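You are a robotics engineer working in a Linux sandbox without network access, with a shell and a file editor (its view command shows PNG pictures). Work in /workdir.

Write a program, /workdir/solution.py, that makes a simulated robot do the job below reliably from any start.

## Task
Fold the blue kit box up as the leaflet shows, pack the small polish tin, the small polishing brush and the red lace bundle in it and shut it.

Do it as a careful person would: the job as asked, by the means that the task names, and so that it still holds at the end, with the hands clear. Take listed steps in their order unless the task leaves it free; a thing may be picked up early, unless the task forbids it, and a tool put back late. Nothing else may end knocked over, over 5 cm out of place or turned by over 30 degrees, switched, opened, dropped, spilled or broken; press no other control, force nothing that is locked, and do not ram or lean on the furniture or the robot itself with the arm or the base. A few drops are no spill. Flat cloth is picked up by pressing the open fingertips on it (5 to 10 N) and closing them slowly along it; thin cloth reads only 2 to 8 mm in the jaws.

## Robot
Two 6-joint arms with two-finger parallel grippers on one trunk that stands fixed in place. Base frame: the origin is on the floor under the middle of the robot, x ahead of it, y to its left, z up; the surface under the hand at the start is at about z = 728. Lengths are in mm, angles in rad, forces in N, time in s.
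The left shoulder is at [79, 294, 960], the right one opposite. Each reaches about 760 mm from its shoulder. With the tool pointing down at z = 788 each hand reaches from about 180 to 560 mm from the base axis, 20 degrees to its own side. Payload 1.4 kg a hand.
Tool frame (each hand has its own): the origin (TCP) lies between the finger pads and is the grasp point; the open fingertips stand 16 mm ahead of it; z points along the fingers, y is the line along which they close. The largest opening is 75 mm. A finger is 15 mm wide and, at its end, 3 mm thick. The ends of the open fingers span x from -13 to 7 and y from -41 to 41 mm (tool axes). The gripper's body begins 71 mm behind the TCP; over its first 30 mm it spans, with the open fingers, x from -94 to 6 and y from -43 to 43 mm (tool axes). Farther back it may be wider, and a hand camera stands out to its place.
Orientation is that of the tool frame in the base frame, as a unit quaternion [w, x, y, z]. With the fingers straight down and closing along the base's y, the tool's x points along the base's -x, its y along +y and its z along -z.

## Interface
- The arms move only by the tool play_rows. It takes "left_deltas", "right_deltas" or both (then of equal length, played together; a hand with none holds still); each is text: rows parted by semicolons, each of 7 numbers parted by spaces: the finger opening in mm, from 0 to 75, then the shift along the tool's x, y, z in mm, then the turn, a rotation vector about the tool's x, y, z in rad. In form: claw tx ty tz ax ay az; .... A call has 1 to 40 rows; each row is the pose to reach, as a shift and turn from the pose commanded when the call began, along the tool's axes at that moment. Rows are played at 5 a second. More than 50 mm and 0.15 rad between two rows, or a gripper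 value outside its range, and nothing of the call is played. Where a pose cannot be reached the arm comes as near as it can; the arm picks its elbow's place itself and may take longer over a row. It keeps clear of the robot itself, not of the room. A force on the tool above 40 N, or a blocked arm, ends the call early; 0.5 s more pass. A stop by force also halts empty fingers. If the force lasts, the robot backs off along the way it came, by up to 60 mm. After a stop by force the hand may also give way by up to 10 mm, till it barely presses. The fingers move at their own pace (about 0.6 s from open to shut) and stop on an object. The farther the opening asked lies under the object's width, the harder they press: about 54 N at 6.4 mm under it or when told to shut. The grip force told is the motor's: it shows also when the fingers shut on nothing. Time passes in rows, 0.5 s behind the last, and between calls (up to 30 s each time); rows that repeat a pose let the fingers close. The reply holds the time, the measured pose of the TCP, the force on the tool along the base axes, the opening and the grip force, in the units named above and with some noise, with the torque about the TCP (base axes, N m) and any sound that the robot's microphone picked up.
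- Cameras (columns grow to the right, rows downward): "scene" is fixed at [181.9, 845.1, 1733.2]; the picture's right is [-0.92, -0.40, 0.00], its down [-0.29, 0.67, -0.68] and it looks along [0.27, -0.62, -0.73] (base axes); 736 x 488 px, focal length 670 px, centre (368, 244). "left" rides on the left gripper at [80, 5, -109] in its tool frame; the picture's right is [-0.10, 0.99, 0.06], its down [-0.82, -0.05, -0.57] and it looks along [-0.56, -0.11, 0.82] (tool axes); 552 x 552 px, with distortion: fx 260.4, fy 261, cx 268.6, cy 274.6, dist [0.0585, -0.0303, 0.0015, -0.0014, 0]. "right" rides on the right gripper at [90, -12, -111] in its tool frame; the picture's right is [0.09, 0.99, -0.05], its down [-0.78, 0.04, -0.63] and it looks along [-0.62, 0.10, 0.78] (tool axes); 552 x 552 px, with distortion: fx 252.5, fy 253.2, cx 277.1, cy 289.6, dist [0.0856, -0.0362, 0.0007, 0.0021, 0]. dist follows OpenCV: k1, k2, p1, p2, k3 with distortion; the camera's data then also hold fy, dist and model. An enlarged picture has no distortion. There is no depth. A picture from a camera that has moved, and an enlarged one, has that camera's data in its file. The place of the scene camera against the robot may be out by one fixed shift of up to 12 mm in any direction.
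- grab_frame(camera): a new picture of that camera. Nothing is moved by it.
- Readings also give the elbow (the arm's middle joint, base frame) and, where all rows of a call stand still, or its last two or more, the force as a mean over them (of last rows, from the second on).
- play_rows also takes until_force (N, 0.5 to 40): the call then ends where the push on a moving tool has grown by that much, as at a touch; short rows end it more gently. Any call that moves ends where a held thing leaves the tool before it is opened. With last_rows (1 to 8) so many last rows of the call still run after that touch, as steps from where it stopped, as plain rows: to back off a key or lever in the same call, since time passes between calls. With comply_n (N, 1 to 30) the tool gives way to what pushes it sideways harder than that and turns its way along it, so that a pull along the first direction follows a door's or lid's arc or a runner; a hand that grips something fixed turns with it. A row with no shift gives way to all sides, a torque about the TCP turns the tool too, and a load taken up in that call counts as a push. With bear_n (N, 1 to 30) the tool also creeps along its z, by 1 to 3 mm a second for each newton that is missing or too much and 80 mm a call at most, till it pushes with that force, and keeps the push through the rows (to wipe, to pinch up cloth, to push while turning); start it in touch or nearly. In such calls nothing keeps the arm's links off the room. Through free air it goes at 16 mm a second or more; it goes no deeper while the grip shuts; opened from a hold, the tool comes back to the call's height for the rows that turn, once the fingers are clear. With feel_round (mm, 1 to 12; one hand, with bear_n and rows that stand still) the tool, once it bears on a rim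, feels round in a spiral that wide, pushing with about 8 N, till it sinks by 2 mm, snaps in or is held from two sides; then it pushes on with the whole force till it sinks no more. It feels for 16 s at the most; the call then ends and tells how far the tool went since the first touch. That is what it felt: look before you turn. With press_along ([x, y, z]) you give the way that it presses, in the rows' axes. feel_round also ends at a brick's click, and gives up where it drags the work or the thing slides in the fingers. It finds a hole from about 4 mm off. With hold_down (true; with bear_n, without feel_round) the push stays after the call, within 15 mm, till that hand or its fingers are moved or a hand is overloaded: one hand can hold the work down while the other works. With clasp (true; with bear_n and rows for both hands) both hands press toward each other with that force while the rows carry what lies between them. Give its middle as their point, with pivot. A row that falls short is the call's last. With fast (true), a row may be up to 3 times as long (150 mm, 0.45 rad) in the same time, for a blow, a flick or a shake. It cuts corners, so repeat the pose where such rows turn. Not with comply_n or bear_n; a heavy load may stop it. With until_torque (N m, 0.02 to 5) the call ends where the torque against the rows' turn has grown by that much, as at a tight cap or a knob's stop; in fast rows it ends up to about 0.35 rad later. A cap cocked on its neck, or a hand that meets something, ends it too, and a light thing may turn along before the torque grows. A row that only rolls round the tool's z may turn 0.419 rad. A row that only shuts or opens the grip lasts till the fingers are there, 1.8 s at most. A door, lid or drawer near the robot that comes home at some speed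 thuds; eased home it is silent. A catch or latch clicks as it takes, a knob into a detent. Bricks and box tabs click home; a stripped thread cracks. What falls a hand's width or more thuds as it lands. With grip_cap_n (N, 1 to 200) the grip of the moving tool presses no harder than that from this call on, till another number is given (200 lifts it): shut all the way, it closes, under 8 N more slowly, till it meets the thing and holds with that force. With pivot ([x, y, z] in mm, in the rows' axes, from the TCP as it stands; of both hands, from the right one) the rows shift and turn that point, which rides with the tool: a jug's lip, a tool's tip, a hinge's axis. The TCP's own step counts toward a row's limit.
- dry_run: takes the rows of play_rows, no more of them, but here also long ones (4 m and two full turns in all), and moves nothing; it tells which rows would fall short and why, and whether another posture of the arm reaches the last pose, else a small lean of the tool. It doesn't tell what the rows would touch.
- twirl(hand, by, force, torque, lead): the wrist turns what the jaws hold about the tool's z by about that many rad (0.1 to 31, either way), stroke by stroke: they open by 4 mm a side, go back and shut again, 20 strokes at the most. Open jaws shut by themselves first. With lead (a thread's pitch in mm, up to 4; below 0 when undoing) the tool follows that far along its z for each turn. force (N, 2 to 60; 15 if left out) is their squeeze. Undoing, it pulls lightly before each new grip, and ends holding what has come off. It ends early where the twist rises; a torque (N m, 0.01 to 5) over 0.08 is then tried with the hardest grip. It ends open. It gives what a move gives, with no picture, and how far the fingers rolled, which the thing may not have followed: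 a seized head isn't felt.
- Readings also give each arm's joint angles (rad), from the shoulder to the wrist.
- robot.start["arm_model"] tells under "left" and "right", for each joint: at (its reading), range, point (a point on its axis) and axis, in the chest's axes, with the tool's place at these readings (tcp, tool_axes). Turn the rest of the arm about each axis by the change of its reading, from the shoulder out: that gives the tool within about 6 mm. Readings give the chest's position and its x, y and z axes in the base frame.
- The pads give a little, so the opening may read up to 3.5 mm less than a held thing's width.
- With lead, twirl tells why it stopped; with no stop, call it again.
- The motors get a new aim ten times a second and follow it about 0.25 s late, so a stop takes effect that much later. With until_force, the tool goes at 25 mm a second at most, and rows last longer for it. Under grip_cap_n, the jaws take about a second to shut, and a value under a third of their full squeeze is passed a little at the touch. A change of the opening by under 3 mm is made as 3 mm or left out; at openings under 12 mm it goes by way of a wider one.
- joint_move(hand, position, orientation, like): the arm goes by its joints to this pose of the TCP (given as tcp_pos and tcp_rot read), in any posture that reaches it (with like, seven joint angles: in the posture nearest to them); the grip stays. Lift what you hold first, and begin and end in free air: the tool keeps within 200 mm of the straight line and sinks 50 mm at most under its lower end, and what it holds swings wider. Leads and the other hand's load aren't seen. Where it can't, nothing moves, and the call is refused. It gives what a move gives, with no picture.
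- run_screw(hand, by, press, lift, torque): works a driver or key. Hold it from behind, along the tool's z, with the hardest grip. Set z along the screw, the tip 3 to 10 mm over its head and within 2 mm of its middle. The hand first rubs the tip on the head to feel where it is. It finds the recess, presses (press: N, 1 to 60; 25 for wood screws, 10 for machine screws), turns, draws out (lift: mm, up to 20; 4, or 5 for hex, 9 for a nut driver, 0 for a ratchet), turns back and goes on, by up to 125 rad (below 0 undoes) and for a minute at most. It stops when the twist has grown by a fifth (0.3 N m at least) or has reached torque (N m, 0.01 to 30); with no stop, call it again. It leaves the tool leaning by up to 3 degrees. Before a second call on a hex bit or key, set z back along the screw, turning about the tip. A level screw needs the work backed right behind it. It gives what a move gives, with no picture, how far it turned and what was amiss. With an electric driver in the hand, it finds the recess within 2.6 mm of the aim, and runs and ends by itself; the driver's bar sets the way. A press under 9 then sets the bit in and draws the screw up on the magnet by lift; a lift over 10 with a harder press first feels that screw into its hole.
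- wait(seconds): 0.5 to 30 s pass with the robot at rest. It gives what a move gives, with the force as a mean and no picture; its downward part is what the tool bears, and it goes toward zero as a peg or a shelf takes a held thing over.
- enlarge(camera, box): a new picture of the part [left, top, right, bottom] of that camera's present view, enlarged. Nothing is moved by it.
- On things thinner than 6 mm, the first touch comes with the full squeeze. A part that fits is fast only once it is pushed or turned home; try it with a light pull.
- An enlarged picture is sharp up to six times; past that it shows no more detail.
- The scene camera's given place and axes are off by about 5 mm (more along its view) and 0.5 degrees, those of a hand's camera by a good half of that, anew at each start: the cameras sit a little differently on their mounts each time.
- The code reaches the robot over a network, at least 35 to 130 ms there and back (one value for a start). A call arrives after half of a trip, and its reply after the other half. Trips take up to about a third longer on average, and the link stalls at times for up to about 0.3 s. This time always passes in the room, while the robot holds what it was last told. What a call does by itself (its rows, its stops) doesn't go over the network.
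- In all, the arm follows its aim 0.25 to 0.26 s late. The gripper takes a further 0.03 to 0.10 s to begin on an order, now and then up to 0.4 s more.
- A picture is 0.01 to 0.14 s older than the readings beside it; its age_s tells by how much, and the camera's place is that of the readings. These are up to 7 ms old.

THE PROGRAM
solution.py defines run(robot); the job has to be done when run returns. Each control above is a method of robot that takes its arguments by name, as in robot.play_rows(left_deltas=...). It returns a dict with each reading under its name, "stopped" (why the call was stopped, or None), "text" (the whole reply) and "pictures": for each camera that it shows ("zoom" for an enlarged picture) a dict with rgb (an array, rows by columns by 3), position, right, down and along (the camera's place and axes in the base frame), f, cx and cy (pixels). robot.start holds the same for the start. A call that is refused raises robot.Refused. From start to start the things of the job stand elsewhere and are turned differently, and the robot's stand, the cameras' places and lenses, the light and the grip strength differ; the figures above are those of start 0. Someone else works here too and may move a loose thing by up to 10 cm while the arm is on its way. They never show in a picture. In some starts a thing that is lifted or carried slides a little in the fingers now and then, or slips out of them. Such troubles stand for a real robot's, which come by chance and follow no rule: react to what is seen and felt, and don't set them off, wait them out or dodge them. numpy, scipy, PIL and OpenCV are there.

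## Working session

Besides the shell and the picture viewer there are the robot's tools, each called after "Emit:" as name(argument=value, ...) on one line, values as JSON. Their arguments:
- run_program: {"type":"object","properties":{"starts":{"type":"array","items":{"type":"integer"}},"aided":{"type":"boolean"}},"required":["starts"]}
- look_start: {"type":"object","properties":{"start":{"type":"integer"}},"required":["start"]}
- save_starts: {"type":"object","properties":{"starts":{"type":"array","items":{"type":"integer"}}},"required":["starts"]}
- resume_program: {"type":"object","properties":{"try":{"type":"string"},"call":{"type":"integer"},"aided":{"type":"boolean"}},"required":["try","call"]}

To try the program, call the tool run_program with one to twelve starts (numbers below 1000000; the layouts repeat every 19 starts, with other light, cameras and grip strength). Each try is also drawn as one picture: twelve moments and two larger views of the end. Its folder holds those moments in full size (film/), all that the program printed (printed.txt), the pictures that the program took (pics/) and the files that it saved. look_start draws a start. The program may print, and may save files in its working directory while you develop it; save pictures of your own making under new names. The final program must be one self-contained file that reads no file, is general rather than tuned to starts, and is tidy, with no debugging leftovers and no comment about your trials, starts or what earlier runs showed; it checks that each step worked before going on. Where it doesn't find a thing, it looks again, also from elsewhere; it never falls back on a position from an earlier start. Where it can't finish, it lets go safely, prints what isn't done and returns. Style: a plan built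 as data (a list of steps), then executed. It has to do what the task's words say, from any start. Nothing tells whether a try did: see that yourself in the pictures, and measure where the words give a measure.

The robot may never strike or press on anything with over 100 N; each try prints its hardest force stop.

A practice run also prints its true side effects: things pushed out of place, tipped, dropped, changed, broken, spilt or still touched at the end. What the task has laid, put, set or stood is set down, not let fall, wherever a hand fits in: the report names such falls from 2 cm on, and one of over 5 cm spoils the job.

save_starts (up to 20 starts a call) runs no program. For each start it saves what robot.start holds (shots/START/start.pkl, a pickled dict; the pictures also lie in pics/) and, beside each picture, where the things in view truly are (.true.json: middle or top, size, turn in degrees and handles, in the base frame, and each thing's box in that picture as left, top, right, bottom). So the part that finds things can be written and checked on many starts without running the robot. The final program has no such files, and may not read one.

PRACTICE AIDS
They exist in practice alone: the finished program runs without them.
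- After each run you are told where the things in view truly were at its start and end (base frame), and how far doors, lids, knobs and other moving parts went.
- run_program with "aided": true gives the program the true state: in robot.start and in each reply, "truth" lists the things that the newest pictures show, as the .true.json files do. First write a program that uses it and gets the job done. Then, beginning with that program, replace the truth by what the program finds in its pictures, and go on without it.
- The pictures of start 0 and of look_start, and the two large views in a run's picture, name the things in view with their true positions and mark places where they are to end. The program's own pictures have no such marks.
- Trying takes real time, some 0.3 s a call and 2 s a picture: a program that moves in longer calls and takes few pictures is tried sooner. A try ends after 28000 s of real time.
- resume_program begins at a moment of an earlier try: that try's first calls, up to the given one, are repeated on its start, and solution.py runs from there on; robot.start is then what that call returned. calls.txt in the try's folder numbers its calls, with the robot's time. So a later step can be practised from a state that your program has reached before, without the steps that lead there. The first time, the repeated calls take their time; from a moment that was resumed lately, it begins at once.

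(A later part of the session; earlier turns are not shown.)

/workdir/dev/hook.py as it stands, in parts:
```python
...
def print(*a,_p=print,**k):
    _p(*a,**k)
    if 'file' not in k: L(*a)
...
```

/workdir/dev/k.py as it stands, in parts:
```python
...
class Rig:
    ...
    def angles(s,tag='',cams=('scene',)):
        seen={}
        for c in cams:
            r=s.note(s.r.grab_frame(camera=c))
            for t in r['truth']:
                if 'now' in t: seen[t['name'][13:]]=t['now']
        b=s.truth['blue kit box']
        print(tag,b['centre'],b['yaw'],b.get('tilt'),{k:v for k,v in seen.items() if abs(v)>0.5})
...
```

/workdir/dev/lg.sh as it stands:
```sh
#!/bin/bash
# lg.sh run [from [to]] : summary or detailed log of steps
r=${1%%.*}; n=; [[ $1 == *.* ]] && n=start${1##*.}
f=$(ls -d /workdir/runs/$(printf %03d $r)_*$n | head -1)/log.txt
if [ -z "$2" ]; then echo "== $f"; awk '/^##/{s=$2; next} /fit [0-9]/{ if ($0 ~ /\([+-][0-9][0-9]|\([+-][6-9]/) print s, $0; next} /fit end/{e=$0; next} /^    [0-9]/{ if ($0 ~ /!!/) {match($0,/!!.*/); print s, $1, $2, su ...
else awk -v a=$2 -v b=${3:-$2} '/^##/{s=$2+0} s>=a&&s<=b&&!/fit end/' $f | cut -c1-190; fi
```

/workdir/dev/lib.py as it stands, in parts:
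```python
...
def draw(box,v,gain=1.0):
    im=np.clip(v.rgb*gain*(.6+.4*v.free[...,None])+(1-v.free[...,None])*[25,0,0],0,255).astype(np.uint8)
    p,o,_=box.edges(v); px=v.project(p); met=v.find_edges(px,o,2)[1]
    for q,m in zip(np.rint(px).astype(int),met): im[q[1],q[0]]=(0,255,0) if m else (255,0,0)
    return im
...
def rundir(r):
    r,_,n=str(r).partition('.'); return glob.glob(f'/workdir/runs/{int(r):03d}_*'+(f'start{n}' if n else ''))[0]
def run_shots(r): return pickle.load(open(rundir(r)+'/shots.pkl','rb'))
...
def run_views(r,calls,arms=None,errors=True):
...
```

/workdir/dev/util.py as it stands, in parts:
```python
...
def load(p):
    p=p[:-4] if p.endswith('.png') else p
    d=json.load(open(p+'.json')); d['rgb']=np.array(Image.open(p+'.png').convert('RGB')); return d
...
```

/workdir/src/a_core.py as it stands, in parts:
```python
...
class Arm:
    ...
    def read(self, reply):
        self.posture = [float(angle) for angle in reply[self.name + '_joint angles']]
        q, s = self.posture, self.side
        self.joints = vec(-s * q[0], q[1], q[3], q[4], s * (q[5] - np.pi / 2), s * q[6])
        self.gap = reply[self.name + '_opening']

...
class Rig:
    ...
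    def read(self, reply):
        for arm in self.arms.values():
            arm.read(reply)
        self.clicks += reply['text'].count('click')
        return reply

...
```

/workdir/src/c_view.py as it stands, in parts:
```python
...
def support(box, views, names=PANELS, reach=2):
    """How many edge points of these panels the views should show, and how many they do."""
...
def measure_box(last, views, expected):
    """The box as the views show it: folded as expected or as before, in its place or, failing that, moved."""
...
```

Emit:
run_program(starts=[3,5,16,18], aided=true)

```text
start 3: the program ran to its end; ended at 1063 s after 477 calls; force stops 0; side effects: none; picture: runs/062_start3/film.png
truly, at the start (base frame, mm): blue kit box middle [260.0, 155.0, 724.0], turned -75.0 degrees; small polish tin middle [292.0, 358.0, 732.0], turned -107.0 degrees; blue kit box inside top [262.0, 156.0, 725.0], turned -75.0 degrees; small polishing brush middle [301.0, -183.0, 733.0], turned -64.0 degrees; red lace bundle middle [550.0, 427.0, 731.0], turned -175.0 degrees; blue kit box right side middle [292.0, 41.0, 724.0], turned to 0.0 degrees (shut 90.0, open 0.0); blue kit box right front ear middle [203.0, 16.0, 724.0], turned to -0.0 degrees (shut 90.0, open 0.0); blue kit box right back ear middle [377.0, 64.0, 724.0], turned to 0.0 degrees (shut 90.0, open 0.0); blue kit box left back ear middle [314.0, 294.0, 724.0], turned to 0.0 degrees (shut 90.0, open 0.0); blue kit box front wall middle [174.0, 132.0, 724.0], turned to -0.0 degrees (shut 90.0, open 0.0); blue kit box wall top middle [149.0, 125.0, 724.0], turned to -0.0 degrees (shut 90.0, open 0.0); blue kit box left side middle [229.0, 270.0, 724.0], turned to 0.0 degrees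 (shut 90.0, open 0.0); blue kit box left lid wing middle [401.0, 307.0, 724.0], turned to 0.0 degrees (shut 90.0, open 0.0); blue kit box back wall middle [346.0, 179.0, 724.0], turned to -0.0 degrees (shut 90.0, open 0.0); blue kit box inner wall middle [125.0, 118.0, 724.0], turned to -0.0 degrees (shut 90.0, open 0.0); blue kit box right lid wing middle [459.0, 97.0, 724.0], turned to 0.0 degrees (shut 90.0, open 0.0)
truly, at the end (base frame, mm): blue kit box middle [254.0, 169.0, 724.0], turned -75.0 degrees; small polish tin middle [292.0, 358.0, 732.0], turned -107.0 degrees; blue kit box inside top [256.0, 170.0, 725.0], turned -75.0 degrees; small polishing brush middle [536.0, -292.0, 733.0], turned -64.0 degrees; red lace bundle middle [550.0, 427.0, 731.0], turned -175.0 degrees; blue kit box back wall middle [341.0, 192.0, 724.0], turned to 0.0 degrees (shut 90.0, open 0.0); blue kit box left lid wing middle [397.0, 319.0, 724.0], turned to -0.0 degrees (shut 90.0, open 0.0); blue kit box right back ear middle [370.0, 77.0, 724.0], turned to 0.0 degrees (shut 90.0, open 0.0); blue kit box right side middle [285.0, 54.0, 724.0], turned to 0.0 degrees (shut 90.0, open 0.0); blue kit box lid middle [422.0, 213.0, 724.0], turned to -0.0 degrees (shut 90.0, open 0.0); blue kit box lid flap middle [499.0, 234.0, 724.0], turned to 0.0 degrees (shut 90.0, open 0.0); blue kit box left back ear middle [310.0, 307.0, 724.0], turned to 0.0 degrees (shut 90.0, open 0.0); blue kit box front wall middle [168.0, 147.0, 724.0], turned to 0.0 degrees (shut 90.0, open 0.0); blue kit box left side middle [224.0, 285.0, 724.0], turned to 0.0 degrees (shut 90.0, open 0.0); blue kit box right lid wing middle [452.0, 109.0, 724.0], turned to 0.0 degrees (shut 90.0, open 0.0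); blue kit box wall top middle [143.0, 140.0, 724.0], turned to -0.0 degrees (shut 90.0, open 0.0)
truly, parts that move: blue kit box right side turns from 90 (shut) to 0 (open) degrees: 0 at the start, 0 to 0 on the way, 0 at the end; blue kit box right front ear turns from 90 (shut) to 0 (open) degrees: -0 at the start, -0 to -0 on the way, -0 at the end; blue kit box right back ear turns from 90 (shut) to 0 (open) degrees: 0 at the start, 0 to 0 on the way, 0 at the end; blue kit box left back ear turns from 90 (shut) to 0 (open) degrees: 0 at the start, 0 to 0 on the way, 0 at the end; blue kit box front wall turns from 90 (shut) to 0 (open) degrees: -0 at the start, -0 to -0 on the way, 0 at the end; blue kit box wall top turns from 90 (shut) to 0 (open) degrees: -0 at the start, -0 to -0 on the way, -0 at the end; blue kit box left side turns from 90 (shut) to 0 (open) degrees: 0 at the start, 0 to 0 on the way, 0 at the end; blue kit box left lid wing turns from 90 (shut) to 0 (open) degrees: 0 at the start, -0.1 to 0.1 on the way, -0 at the end
bring the flat box in front of the robot: the flat box does not follow the hands
bring the flat box in front of the robot: the flat box does not follow the hands
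bring the flat box in front of the robot: the flat box does not follow the hands
Not done: bring the flat box in front of the robot; gauge the hands against the box; fold the right side up; fold the left side up; fold the right front ear in; fold the right back ear in; fold the left front ear in; fold the left back ear in; loosen the back wall; move the tray to where the front wall can be worked; loosen the front wall; roll the front wall over and lock it; move the tray to where the lid can be worked; loosen the lid wings; fold the right lid wing in; fold the left lid wing in; raise the back wall and fold the flap in; pack the polish tin; pack the polishing brush; pack the lace bundle; shut the lid

start 5: the program ran to its end; ended at 1130 s after 500 calls; force stops 0; side effects: none; picture: runs/062_start5/film.png
truly, at the start (base frame, mm): blue kit box middle [482.0, 107.0, 730.0], turned -16.0 degrees; small polish tin middle [363.0, 406.0, 738.0], turned -130.0 degrees; small polishing brush middle [459.0, 476.0, 739.0], turned 10.0 degrees; red lace bundle middle [356.0, -140.0, 737.0], turned -4.0 degrees; blue kit box left back ear middle [391.0, 224.0, 730.0], turned to 0.0 degrees (shut 90.0, open 0.0); blue kit box left front ear middle [343.0, 50.0, 730.0], turned to -0.0 degrees (shut 90.0, open 0.0); blue kit box left lid wing middle [424.0, 305.0, 730.0], turned to 0.0 degrees (shut 90.0, open 0.0); blue kit box left side middle [367.0, 139.0, 730.0], turned to 0.0 degrees (shut 90.0, open 0.0); blue kit box inner wall middle [444.0, -29.0, 730.0], turned to 0.0 degrees (shut 90.0, open 0.0); blue kit box wall top middle [451.0, -4.0, 730.0], turned to -0.0 degrees (shut 90.0, open 0.0); blue kit box front wall middle [458.0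, 21.0, 730.0], turned to -0.0 degrees (shut 90.0, open 0.0); blue kit box back wall middle [506.0, 193.0, 730.0], turned to -0.0 degrees (shut 90.0, open 0.0); blue kit box lid middle [528.0, 274.0, 730.0], turned to -0.0 degrees (shut 90.0, open 0.0); shaped foam pad middle [473.0, -217.0, 733.0], turned 21.0 degrees; blue kit box lid flap middle [550.0, 350.0, 730.0], turned to 0.0 degrees (shut 90.0, open 0.0); red lock pin middle [392.0, -337.0, 737.0], turned -120.0 degrees
truly, at the end (base frame, mm): blue kit box middle [401.0, 18.0, 730.0], turned -88.0 degrees; blue kit box right lid wing middle [409.0, -73.0, 758.0], turned to 92.6 degrees (shut 90.0, open 0.0); blue kit box left lid wing middle [401.0, 109.0, 758.0], turned to 94.1 degrees (shut 90.0, open 0.0); blue kit box right side middle [405.0, -79.0, 752.0], turned to 89.6 degrees (shut 90.0, open 0.0); blue kit box left side middle [397.0, 115.0, 752.0], turned to 89.1 degrees (shut 90.0, open 0.0); blue kit box right front ear middle [340.0, -53.0, 752.0], turned to 89.6 degrees (shut 90.0, open 0.0); blue kit box left front ear middle [334.0, 83.0, 753.0], turned to 89.6 degrees (shut 90.0, open 0.0); blue kit box lid middle [408.0, 18.0, 775.0], turned to 92.8 degrees (shut 90.0, open 0.0); blue kit box wall top middle [337.0, 15.0, 775.0], turned to 81.7 degrees (shut 90.0, open 0.0); blue kit box lid flap middle [345.0, 16.0, 757.0], turned to 86.8 degrees (shut 90.0, open 0.0); blue kit box inner wall middle [341.0, 15.0, 754.0], turned to 97.2 degrees (shut 90.0, open 0.0); blue kit box front wall middle [334.0, 15.0, 752.0], turned to 89.4 degrees (shut 90.0, open 0.0); shaped foam pad middle [473.0, -217.0, 733.0], turned 21.0 degrees; blue kit box back wall middle [468.0, 21.0, 752.0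], turned to 87.2 degrees (shut 90.0, open 0.0); red lock pin middle [392.0, -337.0, 737.0], turned -120.0 degrees; small white sole middle [555.0, -326.0, 733.0], turned 29.0 degrees
truly, parts that move: blue kit box left back ear turns from 90 (shut) to 0 (open) degrees: 0 at the start, -20.6 to 154 on the way, 89.3 at the end; blue kit box left front ear turns from 90 (shut) to 0 (open) degrees: -0 at the start, -20.6 to 148 on the way, 89.6 at the end; blue kit box left lid wing turns from 90 (shut) to 0 (open) degrees: 0 at the start, 0 to 162.9 on the way, 94.1 at the end; blue kit box left side turns from 90 (shut) to 0 (open) degrees: 0 at the start, 0 to 143.4 on the way, 89.1 at the end; blue kit box inner wall turns from 90 (shut) to 0 (open) degrees: 0 at the start, 0 to 108.7 on the way, 97.2 at the end; blue kit box wall top turns from 90 (shut) to 0 (open) degrees: -0 at the start, -0 to 96.8 on the way, 81.7 at the end; blue kit box front wall turns from 90 (shut) to 0 (open) degrees: -0 at the start, -0 to 92 on the way, 89.4 at the end; blue kit box back wall turns from 90 (shut) to 0 (open) degrees: -0 at the start, -0.2 to 90.6 on the way, 87.2 at the end
The box is folded, packed and shut.

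start 16: the program ran to its end; ended at 472 s after 239 calls; force stops 0; side effects: none; picture: runs/062_start16/film.png
truly, at the start (base frame, mm): blue kit box middle [328.0, 116.0, 731.0], turned -73.0 degrees; small polish tin middle [220.0, 425.0, 739.0], turned -59.0 degrees; blue kit box inside top [330.0, 116.0, 733.0], turned -73.0 degrees; small polishing brush middle [389.0, 404.0, 741.0], turned 5.0 degrees; red lace bundle middle [436.0, -64.0, 739.0], turned -164.0 degrees; blue kit box right front ear middle [276.0, -25.0, 731.0], turned to -0.0 degrees (shut 90.0, open 0.0); blue kit box front wall middle [243.0, 89.0, 731.0], turned to -0.0 degrees (shut 90.0, open 0.0); blue kit box wall top middle [218.0, 82.0, 731.0], turned to -0.0 degrees (shut 90.0, open 0.0); blue kit box inner wall middle [194.0, 74.0, 731.0], turned to 0.0 degrees (shut 90.0, open 0.0); blue kit box right side middle [363.0, 2.0, 731.0], turned to 0.0 degrees (shut 90.0, open 0.0); blue kit box left side middle [293.0, 230.0, 731.0], turned to 0.0 degrees (shut 90.0, open 0.0); blue kit box left front ear middle [205.0, 202.0, 731.0], turned to -0.0 degrees (shut 90.0, open 0.0); blue kit box right back ear middle [448.0, 28.0, 731.0], turned to 0.0 degrees (shut 90.0, open 0.0); blue kit box back wall middle [414.0, 142.0, 731.0], turned to -0.0 degrees (shut 90.0, open 0.0); blue kit box left back ear middle [378.0, 256.0, 731.0], turned to 0.0 degrees (shut 90.0, open 0.0); blue kit box left lid wing middle [464.0, 272.0, 731.0], turned to 0.0 degrees (shut 90.0, open 0.0)
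truly, at the end (base frame, mm): blue kit box middle [351.0, 17.0, 731.0], turned -87.0 degrees; small polish tin middle [220.0, 425.0, 739.0], turned -59.0 degrees; blue kit box inside top [353.0, 17.0, 733.0], turned -87.0 degrees; small polishing brush middle [389.0, 404.0, 741.0], turned 5.0 degrees; red lace bundle middle [385.0, -264.0, 739.0], turned 167.0 degrees; blue kit box right side middle [356.0, -81.0, 754.0], turned to 87.1 degrees (shut 90.0, open 0.0); blue kit box left side middle [347.0, 114.0, 754.0], turned to 86.9 degrees (shut 90.0, open 0.0); blue kit box right front ear middle [265.0, -92.0, 754.0], turned to -13.2 degrees (shut 90.0, open 0.0); blue kit box left front ear middle [255.0, 117.0, 754.0], turned to -12.9 degrees (shut 90.0, open 0.0); blue kit box right back ear middle [444.0, -83.0, 753.0], turned to -13.2 degrees (shut 90.0, open 0.0); blue kit box left back ear middle [434.0, 124.0, 753.0], turned to -13.0 degrees (shut 90.0, open 0.0); shaped foam pad middle [442.0, -198.0, 735.0], turned -9.0 degrees; blue kit box front wall middle [262.0, 13.0, 731.0], turned to 0.0 degrees (shut 90.0, open 0.0); blue kit box wall top middle [236.0, 11.0, 731.0], turned to -0.0 degrees (shut 90.0, open 0.0); blue kit box back wall middle [440.0, 21.0, 731.0], turned to 0.0 degrees (shut 90.0, open 0.0); blue kit box inner wall middle [211.0, 10.0, 731.0], turned to -0.0 degrees (shut 90.0, open 0.0)
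truly, parts that move: blue kit box right front ear turns from 90 (shut) to 0 (open) degrees: -0 at the start, -28 to -0 on the way, -13.2 at the end; blue kit box front wall turns from 90 (shut) to 0 (open) degrees: -0 at the start, -0 to -0 on the way, 0 at the end; blue kit box wall top turns from 90 (shut) to 0 (open) degrees: -0 at the start, -0 to -0 on the way, -0 at the end; blue kit box inner wall turns from 90 (shut) to 0 (open) degrees: 0 at the start, 0 to 0 on the way, -0 at the end; blue kit box right side turns from 90 (shut) to 0 (open) degrees: 0 at the start, 0 to 146.7 on the way, 87.1 at the end; blue kit box left side turns from 90 (shut) to 0 (open) degrees: 0 at the start, 0 to 146.5 on the way, 86.9 at the end; blue kit box left front ear turns from 90 (shut) to 0 (open) degrees: -0 at the start, -27.9 to -0 on the way, -12.9 at the end; blue kit box right back ear turns from 90 (shut) to 0 (open) degrees: 0 at the start, -28 to 0 on the way, -13.2 at the end
fold the right front ear in: a move was cut short (right hand out of reach, approached as far as the arm can: row 22 (row 22: the arm would meet the robot's body; short by 11.0 mm and 0.0 rad))
fold the right front ear in: the right front ear stands at -13 degrees
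fold the right front ear in: a move was cut short (right hand out of reach, approached as far as the arm can: row 22 (row 22: the arm would meet the robot's body; short by 10.0 mm and 0.0 rad))
fold the right front ear in: the right front ear stands at -13 degrees
fold the right front ear in: a move was cut short (right hand out of reach, approached as far as the arm can: row 22 (row 22: the arm would meet the robot's body; short by 11.0 mm and 0.0 rad))
fold the right front ear in: the right front ear stands at -13 degrees
Not done: fold the right front ear in; fold the right back ear in; fold the left front ear in; fold the left back ear in; loosen the back wall; move the tray to where the front wall can be worked; loosen the front wall; roll the front wall over and lock it; move the tray to where the lid can be worked; loosen the lid wings; fold the right lid wing in; fold the left lid wing in; raise the back wall and fold the flap in; pack the polish tin; pack the polishing brush; pack the lace bundle; shut the lid

start 18: the program ran to its end; ended at 1402 s after 597 calls; force stops 0; side effects: none; picture: runs/062_start18/film.png
truly, at the start (base frame, mm): blue kit box middle [406.0, 29.0, 732.0], turned 74.0 degrees; small polish tin middle [579.0, 231.0, 740.0], turned 83.0 degrees; blue kit box inside top [404.0, 30.0, 734.0], turned 74.0 degrees; small polishing brush middle [677.0, 299.0, 742.0], turned 105.0 degrees; red lace bundle middle [459.0, -193.0, 740.0], turned -171.0 degrees; blue kit box left back ear middle [288.0, -60.0, 732.0], turned to 0.0 degrees (shut 90.0, open 0.0); blue kit box right back ear middle [354.0, 168.0, 732.0], turned to 0.0 degrees (shut 90.0, open 0.0); blue kit box left side middle [373.0, -85.0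, 732.0], turned to 0.0 degrees (shut 90.0, open 0.0); blue kit box right lid wing middle [267.0, 183.0, 732.0], turned to 0.0 degrees (shut 90.0, open 0.0); blue kit box right side middle [439.0, 144.0, 732.0], turned to -0.0 degrees (shut 90.0, open 0.0); blue kit box left lid wing middle [207.0, -26.0, 732.0], turned to 0.0 degrees (shut 90.0, open 0.0); blue kit box back wall middle [320.0, 54.0, 732.0], turned to 0.0 degrees (shut 90.0, open 0.0); blue kit box left front ear middle [461.0, -111.0, 732.0], turned to 0.0 degrees (shut 90.0, open 0.0); blue kit box lid middle [239.0, 77.0, 732.0], turned to -0.0 degrees (shut 90.0, open 0.0); blue kit box front wall middle [492.0, 4.0, 732.0], turned to 0.0 degrees (shut 90.0, open 0.0); blue kit box lid flap middle [163.0, 100.0, 732.0], turned to -0.0 degrees (shut 90.0, open 0.0)
truly, at the end (base frame, mm): blue kit box middle [450.0, -5.0, 732.0], turned -92.0 degrees; small polish tin middle [418.0, -9.0, 743.0], turned 94.0 degrees; blue kit box inside top [451.0, -5.0, 734.0], turned -92.0 degrees; small polishing brush middle [435.0, 47.0, 745.0], turned -2.0 degrees; red lace bundle middle [420.0, -64.0, 743.0], turned 175.0 degrees; blue kit box left side middle [453.0, 95.0, 755.0], turned to 81.4 degrees (shut 90.0, open 0.0); blue kit box right side middle [446.0, -103.0, 755.0], turned to 84.5 degrees (shut 90.0, open 0.0); blue kit box left front ear middle [386.0, 70.0, 759.0], turned to 82.7 degrees (shut 90.0, open 0.0); blue kit box right front ear middle [379.0, -73.0, 757.0], turned to 80.5 degrees (shut 90.0, open 0.0); blue kit box left back ear middle [516.0, 68.0, 758.0], turned to 88.3 degrees (shut 90.0, open 0.0); blue kit box right back ear middle [511.0, -80.0, 757.0], turned to 89.2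 degrees (shut 90.0, open 0.0); blue kit box left lid wing middle [590.0, 79.0, 816.0], turned to 99.6 degrees (shut 90.0, open 0.0); blue kit box right lid wing middle [584.0, -98.0, 816.0], turned to 101.5 degrees (shut 90.0, open 0.0); blue kit box inner wall middle [345.0, -1.0, 772.0], turned to 49.7 degrees (shut 90.0, open 0.0); blue kit box front wall middle [362.0, -1.0, 739.0], turned to 17.5 degrees (shut 90.0, open 0.0); blue kit box wall top middle [339.0, -1.0, 749.0], turned to 43.0 degrees (shut 90.0, open 0.0)
truly, parts that move: blue kit box left back ear turns from 90 (shut) to 0 (open) degrees: 0 at the start, -27.9 to 155.1 on the way, 88.3 at the end; blue kit box right back ear turns from 90 (shut) to 0 (open) degrees: 0 at the start, -19.2 to 156.2 on the way, 89.2 at the end; blue kit box left side turns from 90 (shut) to 0 (open) degrees: 0 at the start, 0 to 146.5 on the way, 81.4 at the end; blue kit box right lid wing turns from 90 (shut) to 0 (open) degrees: 0 at the start, 0 to 172 on the way, 101.5 at the end; blue kit box right side turns from 90 (shut) to 0 (open) degrees: -0 at the start, -0 to 142.9 on the way, 84.5 at the end; blue kit box left lid wing turns from 90 (shut) to 0 (open) degrees: 0 at the start, 0 to 172 on the way, 99.6 at the end; blue kit box back wall turns from 90 (shut) to 0 (open) degrees: 0 at the start, 0 to 90.5 on the way, 39 at the end; blue kit box left front ear turns from 90 (shut) to 0 (open) degrees: 0 at the start, -27.9 to 145.3 on the way, 82.7 at the end
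roll the front wall over and lock it: a move was cut short (left hand out of reach, approached as far as the arm can: row 4 (row 4: the arm would meet the other arm; short by 4.0 mm and 0.0 rad))
fold the right lid wing in: the right wing stands at 50 degrees
fold the right lid wing in: the right wing stands at 50 degrees
shut the lid: the left jaws read 2.3 mm where they should hold 9 mm of card
shut the lid: the back wall stands at 39 degrees
shut the lid: a move was cut short (stopped in row 2 (left hand): the held thing left the tool; the commanded pose is now the measured one)
shut the lid: the back wall stands at 41 degrees
shut the lid: a move was cut short (stopped in row 4 (left hand): the held thing left the tool; the commanded pose is now the measured one)
shut the lid: the back wall stands at 41 degrees
Not done: shut the lid
```

```bash
cd /workdir; dev/lg.sh 62.3 4 | sed -n 1,14p; dev/lg.sh 62.5; dev/lg.sh 62.16 | head -12; dev/lg.sh 62.18 | head -40
```

```text
## 4 bring the flat box in front of the robot t=55 cpu 14
    27 travel  l(-27,66,168 lag 1,1,2 g0.0) r(299,-1,170 lag -1,0,0 g0.0)
    30 travel  l(144,165,13 lag -4,4,2 g0.0) r(0,51,13 lag 0,3,2 g0.0)
    31 hold_down  r(2,53,2 lag -2,1,1 F 0,0,-8 g0.0)
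    32 stroke  l(93,214,-1 lag 6,-8,1 F -1,1,-2 g0.0)
    33 stroke  l(100,203,-4 lag 5,-5,4 F -1,1,-2 g0.0)
    34 stroke  l(96,211,22 lag 3,-5,-2 g0.0)
    35 ease_off  r(2,50,9 lag -2,4,9 g0.0)
    36 travel  l(-25,67,169 lag 0,0,0 g0.0) r(296,0,172 lag 1,1,-2 g0.0)
    39 travel  l(144,163,12 lag -3,5,3 g0.0) r(3,50,13 lag -3,4,2 g0.0)
    40 hold_down  r(3,49,1 lag -3,5,2 F 0,0,-8 g0.0)
    41 stroke  l(93,212,-2 lag 6,-6,2 F -1,1,-2 g0.0)
    42 stroke  l(100,203,-5 lag 5,-4,5 F -1,1,-2 g0.0)
    43 stroke  l(97,208,22 lag 2,-2,-2 g0.0)
== /workdir/runs/062_start5/log.txt
0   find lace bundle 12 (array([ 347., -143.]), 176) ([356.0, -140.0, 737.0], -4.0) [-9. -3.]
0   find polishing brush 12 (array([460., 469.]), 10) ([459.0, 476.0, 739.0], 10.0) [ 1. -7.]
0   find polish tin 12 (array([373., 402.]), -8) ([363.0, 406.0, 738.0], -130.0) [10. -4.]
1   find lace bundle 1 (array([ 348., -142.]), -4) ([356.0, -140.0, 737.0], -4.0) [-8. -2.]
4 90 stroke !!lJ3+0.02
15   >> heard: click, click
15 317 lock_fron !!arms-2
15 318 travel !!arms-2
21   find polish tin 1 (array([369., 401.]), -8) ([363.0, 406.0, 738.0], -130.0) [ 6. -5.]
21   find polish tin 4 (array([395.4,  12.5]), 0) ([400.0, 17.0, 741.0], -122.0) [-4.6 -4.5]
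22   find polishing brush 1 (array([462., 467.]), 6) ([459.0, 476.0, 739.0], 10.0) [ 3. -9.]
22   find polishing brush 4 (array([396.5,  66.7]), 2) ([401.0, 71.0, 742.0], 2.0) [-4.5 -4.3]
23   find lace bundle 1 (array([ 328., -250.]), 90) ([337.0, -247.0, 737.0], 87.0) [-9. -3.]
23   find lace bundle 4 (array([398.6, -42.7]), 2) ([404.0, -37.0, 740.0], 2.0) [-5.4 -5.7]
24 The box is folded, packed and shut.
  fit end [401.  18. 728.] -88.0 err [-5.5 -5.4  1.7] -0.4 fw=89 wt=82(+3) iw=97(-3) bw=87 l=93 f=87 rs=90 rfe=90(-4) rbe=89 rw=93 ls=89 lfe=90(-4) lbe=89 lw=94(-3)
== /workdir/runs/062_start16/log.txt
0   find lace bundle 12 (array([442., -69.]), 16) ([436.0, -64.0, 739.0], -164.0) [ 6. -5.]
0   find polishing brush 12 (array([403., 399.]), 4) ([389.0, 404.0, 741.0], 5.0) [14. -5.]
0   find polish tin 12 (array([235., 425.]), 0) ([220.0, 425.0, 739.0], -59.0) [15.  0.]
1   find lace bundle 1 (array([440., -68.]), 14) ([436.0, -64.0, 739.0], -164.0) [ 4. -4.]
4 69 stroke !!lJ3+0.12
4 70 stroke !!lJ3+0.12
4 71 stroke !!lJ3+0.12
4 72 stroke !!lJ3+0.12
8   >> right hand out of reach, approached as far as the arm can: row 22 (row 22: the arm would meet the robot's body; short by 11.0 mm and 0.0 rad)
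8 189 travel !!body-8
8 fold the right front ear in: a move was cut short (right hand out of reach, approached as far as the arm can: row 22 (row 22: the arm would meet the robot's body; short by 11.0 mm and 0.0 rad))
== /workdir/runs/062_start18/log.txt
0   find lace bundle 12 (array([ 454., -189.]), 10) ([459.0, -193.0, 740.0], -171.0) [-5.  4.]
0   find polishing brush 12 (array([663., 307.]), 104) ([677.0, 299.0, 742.0], 105.0) [-14.   8.]
0   find polish tin 12 (array([568., 238.]), -8) ([579.0, 231.0, 740.0], 83.0) [-11.   7.]
1   find lace bundle 1 (array([ 452., -186.]), 10) ([459.0, -193.0, 740.0], -171.0) [-7.  7.]
3   find polish tin 1 (array([569., 236.]), -4) ([579.0, 231.0, 740.0], 83.0) [-10.   5.]
4 62 stroke !!arms-4
14   fit 329 [415.  -1. 731.] -89.4 err [-7.7  4.9  0.3] 1.0 fw=21 wt=1(+10) iw=1(-5) bw=17 rs=85 rfe=84 rbe=89(-3) ls=88 lfe=83 lbe=88
15   >> left hand out of reach, approached as far as the arm can: row 4 (row 4: the arm would meet the other arm; short by 4.0 mm and 0.0 rad)
15 roll the front wall over and lock it: a move was cut short (left hand out of reach, approached as far as the arm can: row 4 (row 4: the arm would meet the other arm; short by 4.0 mm and 0.0 rad))
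15   fit 361 [425.   3. 731.] -88.9 err [-7.9  4.7  0.3] 1.1 fw=90 wt=70(+13) iw=108(-13) bw=16 rs=89 rfe=90(-4) rbe=89(-3) ls=89 lfe=90(-4) lbe=88
16   fit 374 [404.   2. 731.] -91.1 err [-7.3  4.1  0.3] 0.9 fw=90 wt=70(+13) iw=107(-12) bw=16 rs=90 rfe=90(-4) rbe=89 ls=89 lfe=90(-4) lbe=88
17   fit 388 [398.   2. 731.] -90.6 err [-7.5  4.4  0.3] 0.7 fw=89 wt=70(+13) iw=105(-10) bw=18 rs=90 rfe=90(-3) rbe=89 rw=53 ls=89 lfe=90(-3) lbe=88 lw=54
18   fit 407 [403.   1. 731.] -91.7 err [-7.7  4.7  0.3] 1.1 fw=52 wt=54(+6) iw=62(+32) bw=17 rs=86 rfe=84(-30) rbe=89 rw=93(-44) ls=87 lfe=85(-49) lbe=88 lw=54
18 fold the right lid wing in: the right wing stands at 50 degrees
18   fit 430 [407.   0. 731.] -92.3 err [-7.4  4.7  0.2] 1.1 fw=52 wt=54(+5) iw=62(+32) bw=16 rs=86 rfe=84(-29) rbe=89 rw=102(-52) ls=87 lfe=85(-47) lbe=88 lw=54
18 fold the right lid wing in: the right wing stands at 50 degrees
18   fit 452 [411.  -1. 731.] -92.9 err [-7.9  4.8  0.2] 1.2 fw=52 wt=54 iw=62(+32) bw=16 rs=86 rfe=84(-30) rbe=89 rw=102 ls=87 lfe=85(-48) lbe=88 lw=54
19   fit 472 [413.   0. 731.] -92.3 err [-7.4  4.6  0.2] 0.8 fw=52 wt=54 iw=62(+30) bw=16 rs=86 rfe=84(-44) rbe=89(-3) rw=102 ls=87 lfe=85(-45) lbe=88 lw=100(-3)
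20   fit 489 [411.   1. 731.] -91.7 err [-7.3  4.5  0.2] 1.1 fw=49 wt=52(-3) iw=63(+30) bw=40 l=5 f=62 rs=85 rfe=84(-35) rbe=90 rw=102 ls=87 lfe=85(-41) lbe=89 lw=100
21   find polish tin 1 (array([560., 264.]), 4) ([563.0, 261.0, 740.0], 83.0) [-3.  3.]
21   fit 504 [411.   1. 731.] -91.7 err [-7.4  4.8  0.1] 1.2 fw=49 wt=52(-4) iw=63(+30) bw=40 l=5 f=62 rs=85 rfe=84(-34) rbe=90 rw=102 ls=87 lfe=85(-40) lbe=89 lw=100(-3)
21   find polish tin 4 (array([405.6,   1.8]), 0) ([413.0, -5.0, 743.0], 90.0) [-7.4  6.8]
22   find polishing brush 1 (array([670., 295.]), 104) ([677.0, 299.0, 742.0], 105.0) [-7. -4.]
22   fit 519 [411.   1. 731.] -91.7 err [-7.4  4.6  0.1] 1.2 fw=49 wt=52(-5) iw=63(+29) bw=40 l=5 f=62 rs=85 rfe=84(-33) rbe=90 rw=102 ls=87 lfe=85(-39) lbe=89 lw=100(-3)
22   find polishing brush 4 (array([414.6,  60.6]), 0) ([423.0, 56.0, 745.0], -1.0) [-8.4  4.6]
23   find lace bundle 1 (array([ 553., -328.]), 40) ([554.0, -338.0, 740.0], -141.0) [-1. 10.]
23   fit 534 [411.   1. 731.] -91.7 err [-7.8  4.3  0.1] 1.1 fw=49 wt=52(-6) iw=63(+29) bw=40 l=5 f=62 rs=85 rfe=84(-33) rbe=90 rw=102 ls=87 lfe=85(-39) lbe=89 lw=100
23   find lace bundle 4 (array([409.2, -54.7]), -2) ([417.0, -59.0, 743.0], 179.0) [-7.8  4.3]
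24 shut the lid: the left jaws read 2.3 mm where they should hold 9 mm of card
24   fit 548 [412.  -2. 731.] -91.7 err [-9.5  4.8  0.1] 0.9 fw=41(+4) wt=55(-8) iw=63(+29) bw=39 l=4 f=62 rs=85 rfe=84(-34) rbe=89 rw=102 ls=88 lfe=84(-37) lbe=89 lw=100
24 shut the lid: the back wall stands at 39 degrees
24   >> stopped in row 2 (left hand): the held thing left the tool; the commanded pose is now the measured one
24 shut the lid: a move was cut short (stopped in row 2 (left hand): the held thing left the tool; the commanded pose is now the measured one)
24   fit 573 [449.  -5. 731.] -92.3 err [-5.9  5.3  0.1] 0.9 fw=17(+5) wt=43(-39) iw=50(+36) bw=39 l=4 f=62 rs=84 rfe=80 rbe=89 rw=102 ls=81 lfe=78 lbe=88 lw=100
24 shut the lid: the back wall stands at 41 degrees
24   >> stopped in row 4 (left hand): the held thing left the tool; the commanded pose is now the measured one
24 shut the lid: a move was cut short (stopped in row 4 (left hand): the held thing left the tool; the commanded pose is now the measured one)
24 587 travel !!rJ3+0.03
24   fit 592 [450.  -5. 731.] -92.3 err [-6.4  5.5  0.1] 1.0 fw=18(+7) wt=43(-40) iw=50(+34) bw=39 l=4 f=62 rs=84 rfe=80 rbe=89 rw=102 ls=81 lfe=83 lbe=88 lw=100
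```

```bash
cd /workdir; cat > dev/t13.py <<'E'
"""t13.py run call... : pictures of the look that ended at that call, with the fit drawn"""
exec(open('/workdir/dev/lib.py').read())
r=sys.argv[1]; S=run_shots(r); looks=pickle.load(open(rundir(r)+'/looks.pkl','rb')); ims=[]
for n in map(int,sys.argv[2:]):
    calls=[c for c in S if c<=n][-4:]; arms,views=run_views(r,calls); b=measure_box(views[0].box,views,looks[max(k for k in looks if k<n)]); ims.append(np.hstack([draw(b,v)[40:470] for v in views[:2]])); ims.append(np.hstack([draw(b,v)[40:470] for v in views[2:]]))
    print(support(b,views),{k:int(v) for k,v in b.angles.items()})
Image.fromarray(np.vstack(ims)).save('/workdir/pics/s.png')
E
python3 dev/t13.py 62.18 407; dev/lg.sh 62.18 15 | tail -22 | head -12;  dev/lg.sh 62.5 15 | tail -16
```

```text
(976, np.int64(841)) {'front wall': 52, 'wall top': 59, 'inner wall': 94, 'back wall': 16, 'lid': 0, 'flap': 0, 'right side': 86, 'right front ear': 53, 'right back ear': 87, 'right wing': 49, 'left side': 86, 'left front ear': 36, 'left back ear': 87, 'left wing': 54}
    337 lock_fron  r(20,-60,80 lag 5,-3,0 F 0,3,0 g0.0) fw=91 rfe=90 lfe=90
    338 lock_fron  r(21,-50,78 lag 4,-1,3 F 0,6,-3 g0.0) wt=16 iw=12 rfe=105 ls=84 lfe=108
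    339 lock_fron  r(22,-52,76 lag 3,-11,1 F 0,5,-5 g40.7) wt=37 rfe=107 lfe=110
    340 lock_fron  r(22,-49,65 lag 3,-11,5 F 0,3,-6 g46.4) wt=56 rfe=103 lfe=106
    341 lock_fron  r(22,-49,59 lag 3,-9,3 F 0,2,-7 g51.4) wt=64 lfe=102
    342 lock_fron  r(21,-51,50 lag 4,-6,3 F 0,0,-7 g54.6) wt=69 iw=22 rs=86 ls=86
    343 lock_fron  r(22,-57,37 lag 3,0,7 F 0,-2,-7 g54.6) fw=86 wt=93 rs=89 rfe=89 ls=89 lfe=89
    344 lock_fron  r(22,-59,31 lag 3,2,4 F 0,-3,-6 g52.1) wt=97 iw=24
    345 lock_fron  r(22,-64,22 lag 3,5,6 F 0,-5,-5 g48.3) fw=88 iw=44
    346 lock_fron  r(22,-71,17 lag 3,8,4 F 0,-6,-4 g42.8) iw=60
    347 lock_fron  r(22,-68,17 lag 3,2,0 F 0,-7,-2 g35.5)
    348 lock_fron  r(21,-59,18 lag 4,-4,-2 g19.1) wt=90 iw=71 box414,-1,-90.0
    306 lock_fron  r(23,-63,22 lag 2,3,5 F 0,-5,-5 g48.4) fw=87 wt=90 iw=49
    307 lock_fron  r(23,-72,15 lag 2,9,6 F 0,-6,-4 g42.9) wt=97 iw=62
    308 lock_fron  r(22,-69,16 lag 3,2,2 F 0,-7,-2 g35.5)
    309 lock_fron  r(23,-59,17 lag 2,-4,-1 g18.7) fw=89 wt=87 iw=75 box411,19,-86.6
    310 ease_off  l(42,16,20 lag 3,-1,-2 g0.0) wt=70 iw=107 rs=88 ls=88 box415,18,-86.0
    311 travel  l(55,-59,55 lag 0,-1,0 g0.0)
    312 lock_fron  r(24,-60,18 lag 1,-3,-2 g9.8)
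    313 lock_fron  l(55,-61,50 lag 0,1,-2 g0.0)
  >> heard: click, click
    314 lock_fron  l(60,-64,41 lag -5,4,7 F 0,0,-30 g0.0) wt=80 iw=100 bw=17
    315 lock_fron  r(25,-60,17 lag 0,-3,-1 g40.2) iw=97
    316 ease_off  l(53,-56,67 lag 2,-4,-4 g0.0)
    317 lock_fron  r(26,-60,74 lag -1,-3,-4 g40.2) !!arms-2
    318 travel  l(140,100,151 lag 0,0,-1 g0.0) r(141,101,149 lag -1,-1,1 g0.0) !!arms-2
    321 travel  l(135,-14,116 lag 0,-1,-1 g0.0) r(135,-15,114 lag 0,0,1 g0.0)
  fit 323 [414.  17. 728.] -85.4 err [-5.2 -5.2  1.6] -0.9 fw=89 wt=82 iw=97 bw=16 rs=89 rfe=90(-4) rbe=89 ls=89 lfe=90(-4) lbe=87
```

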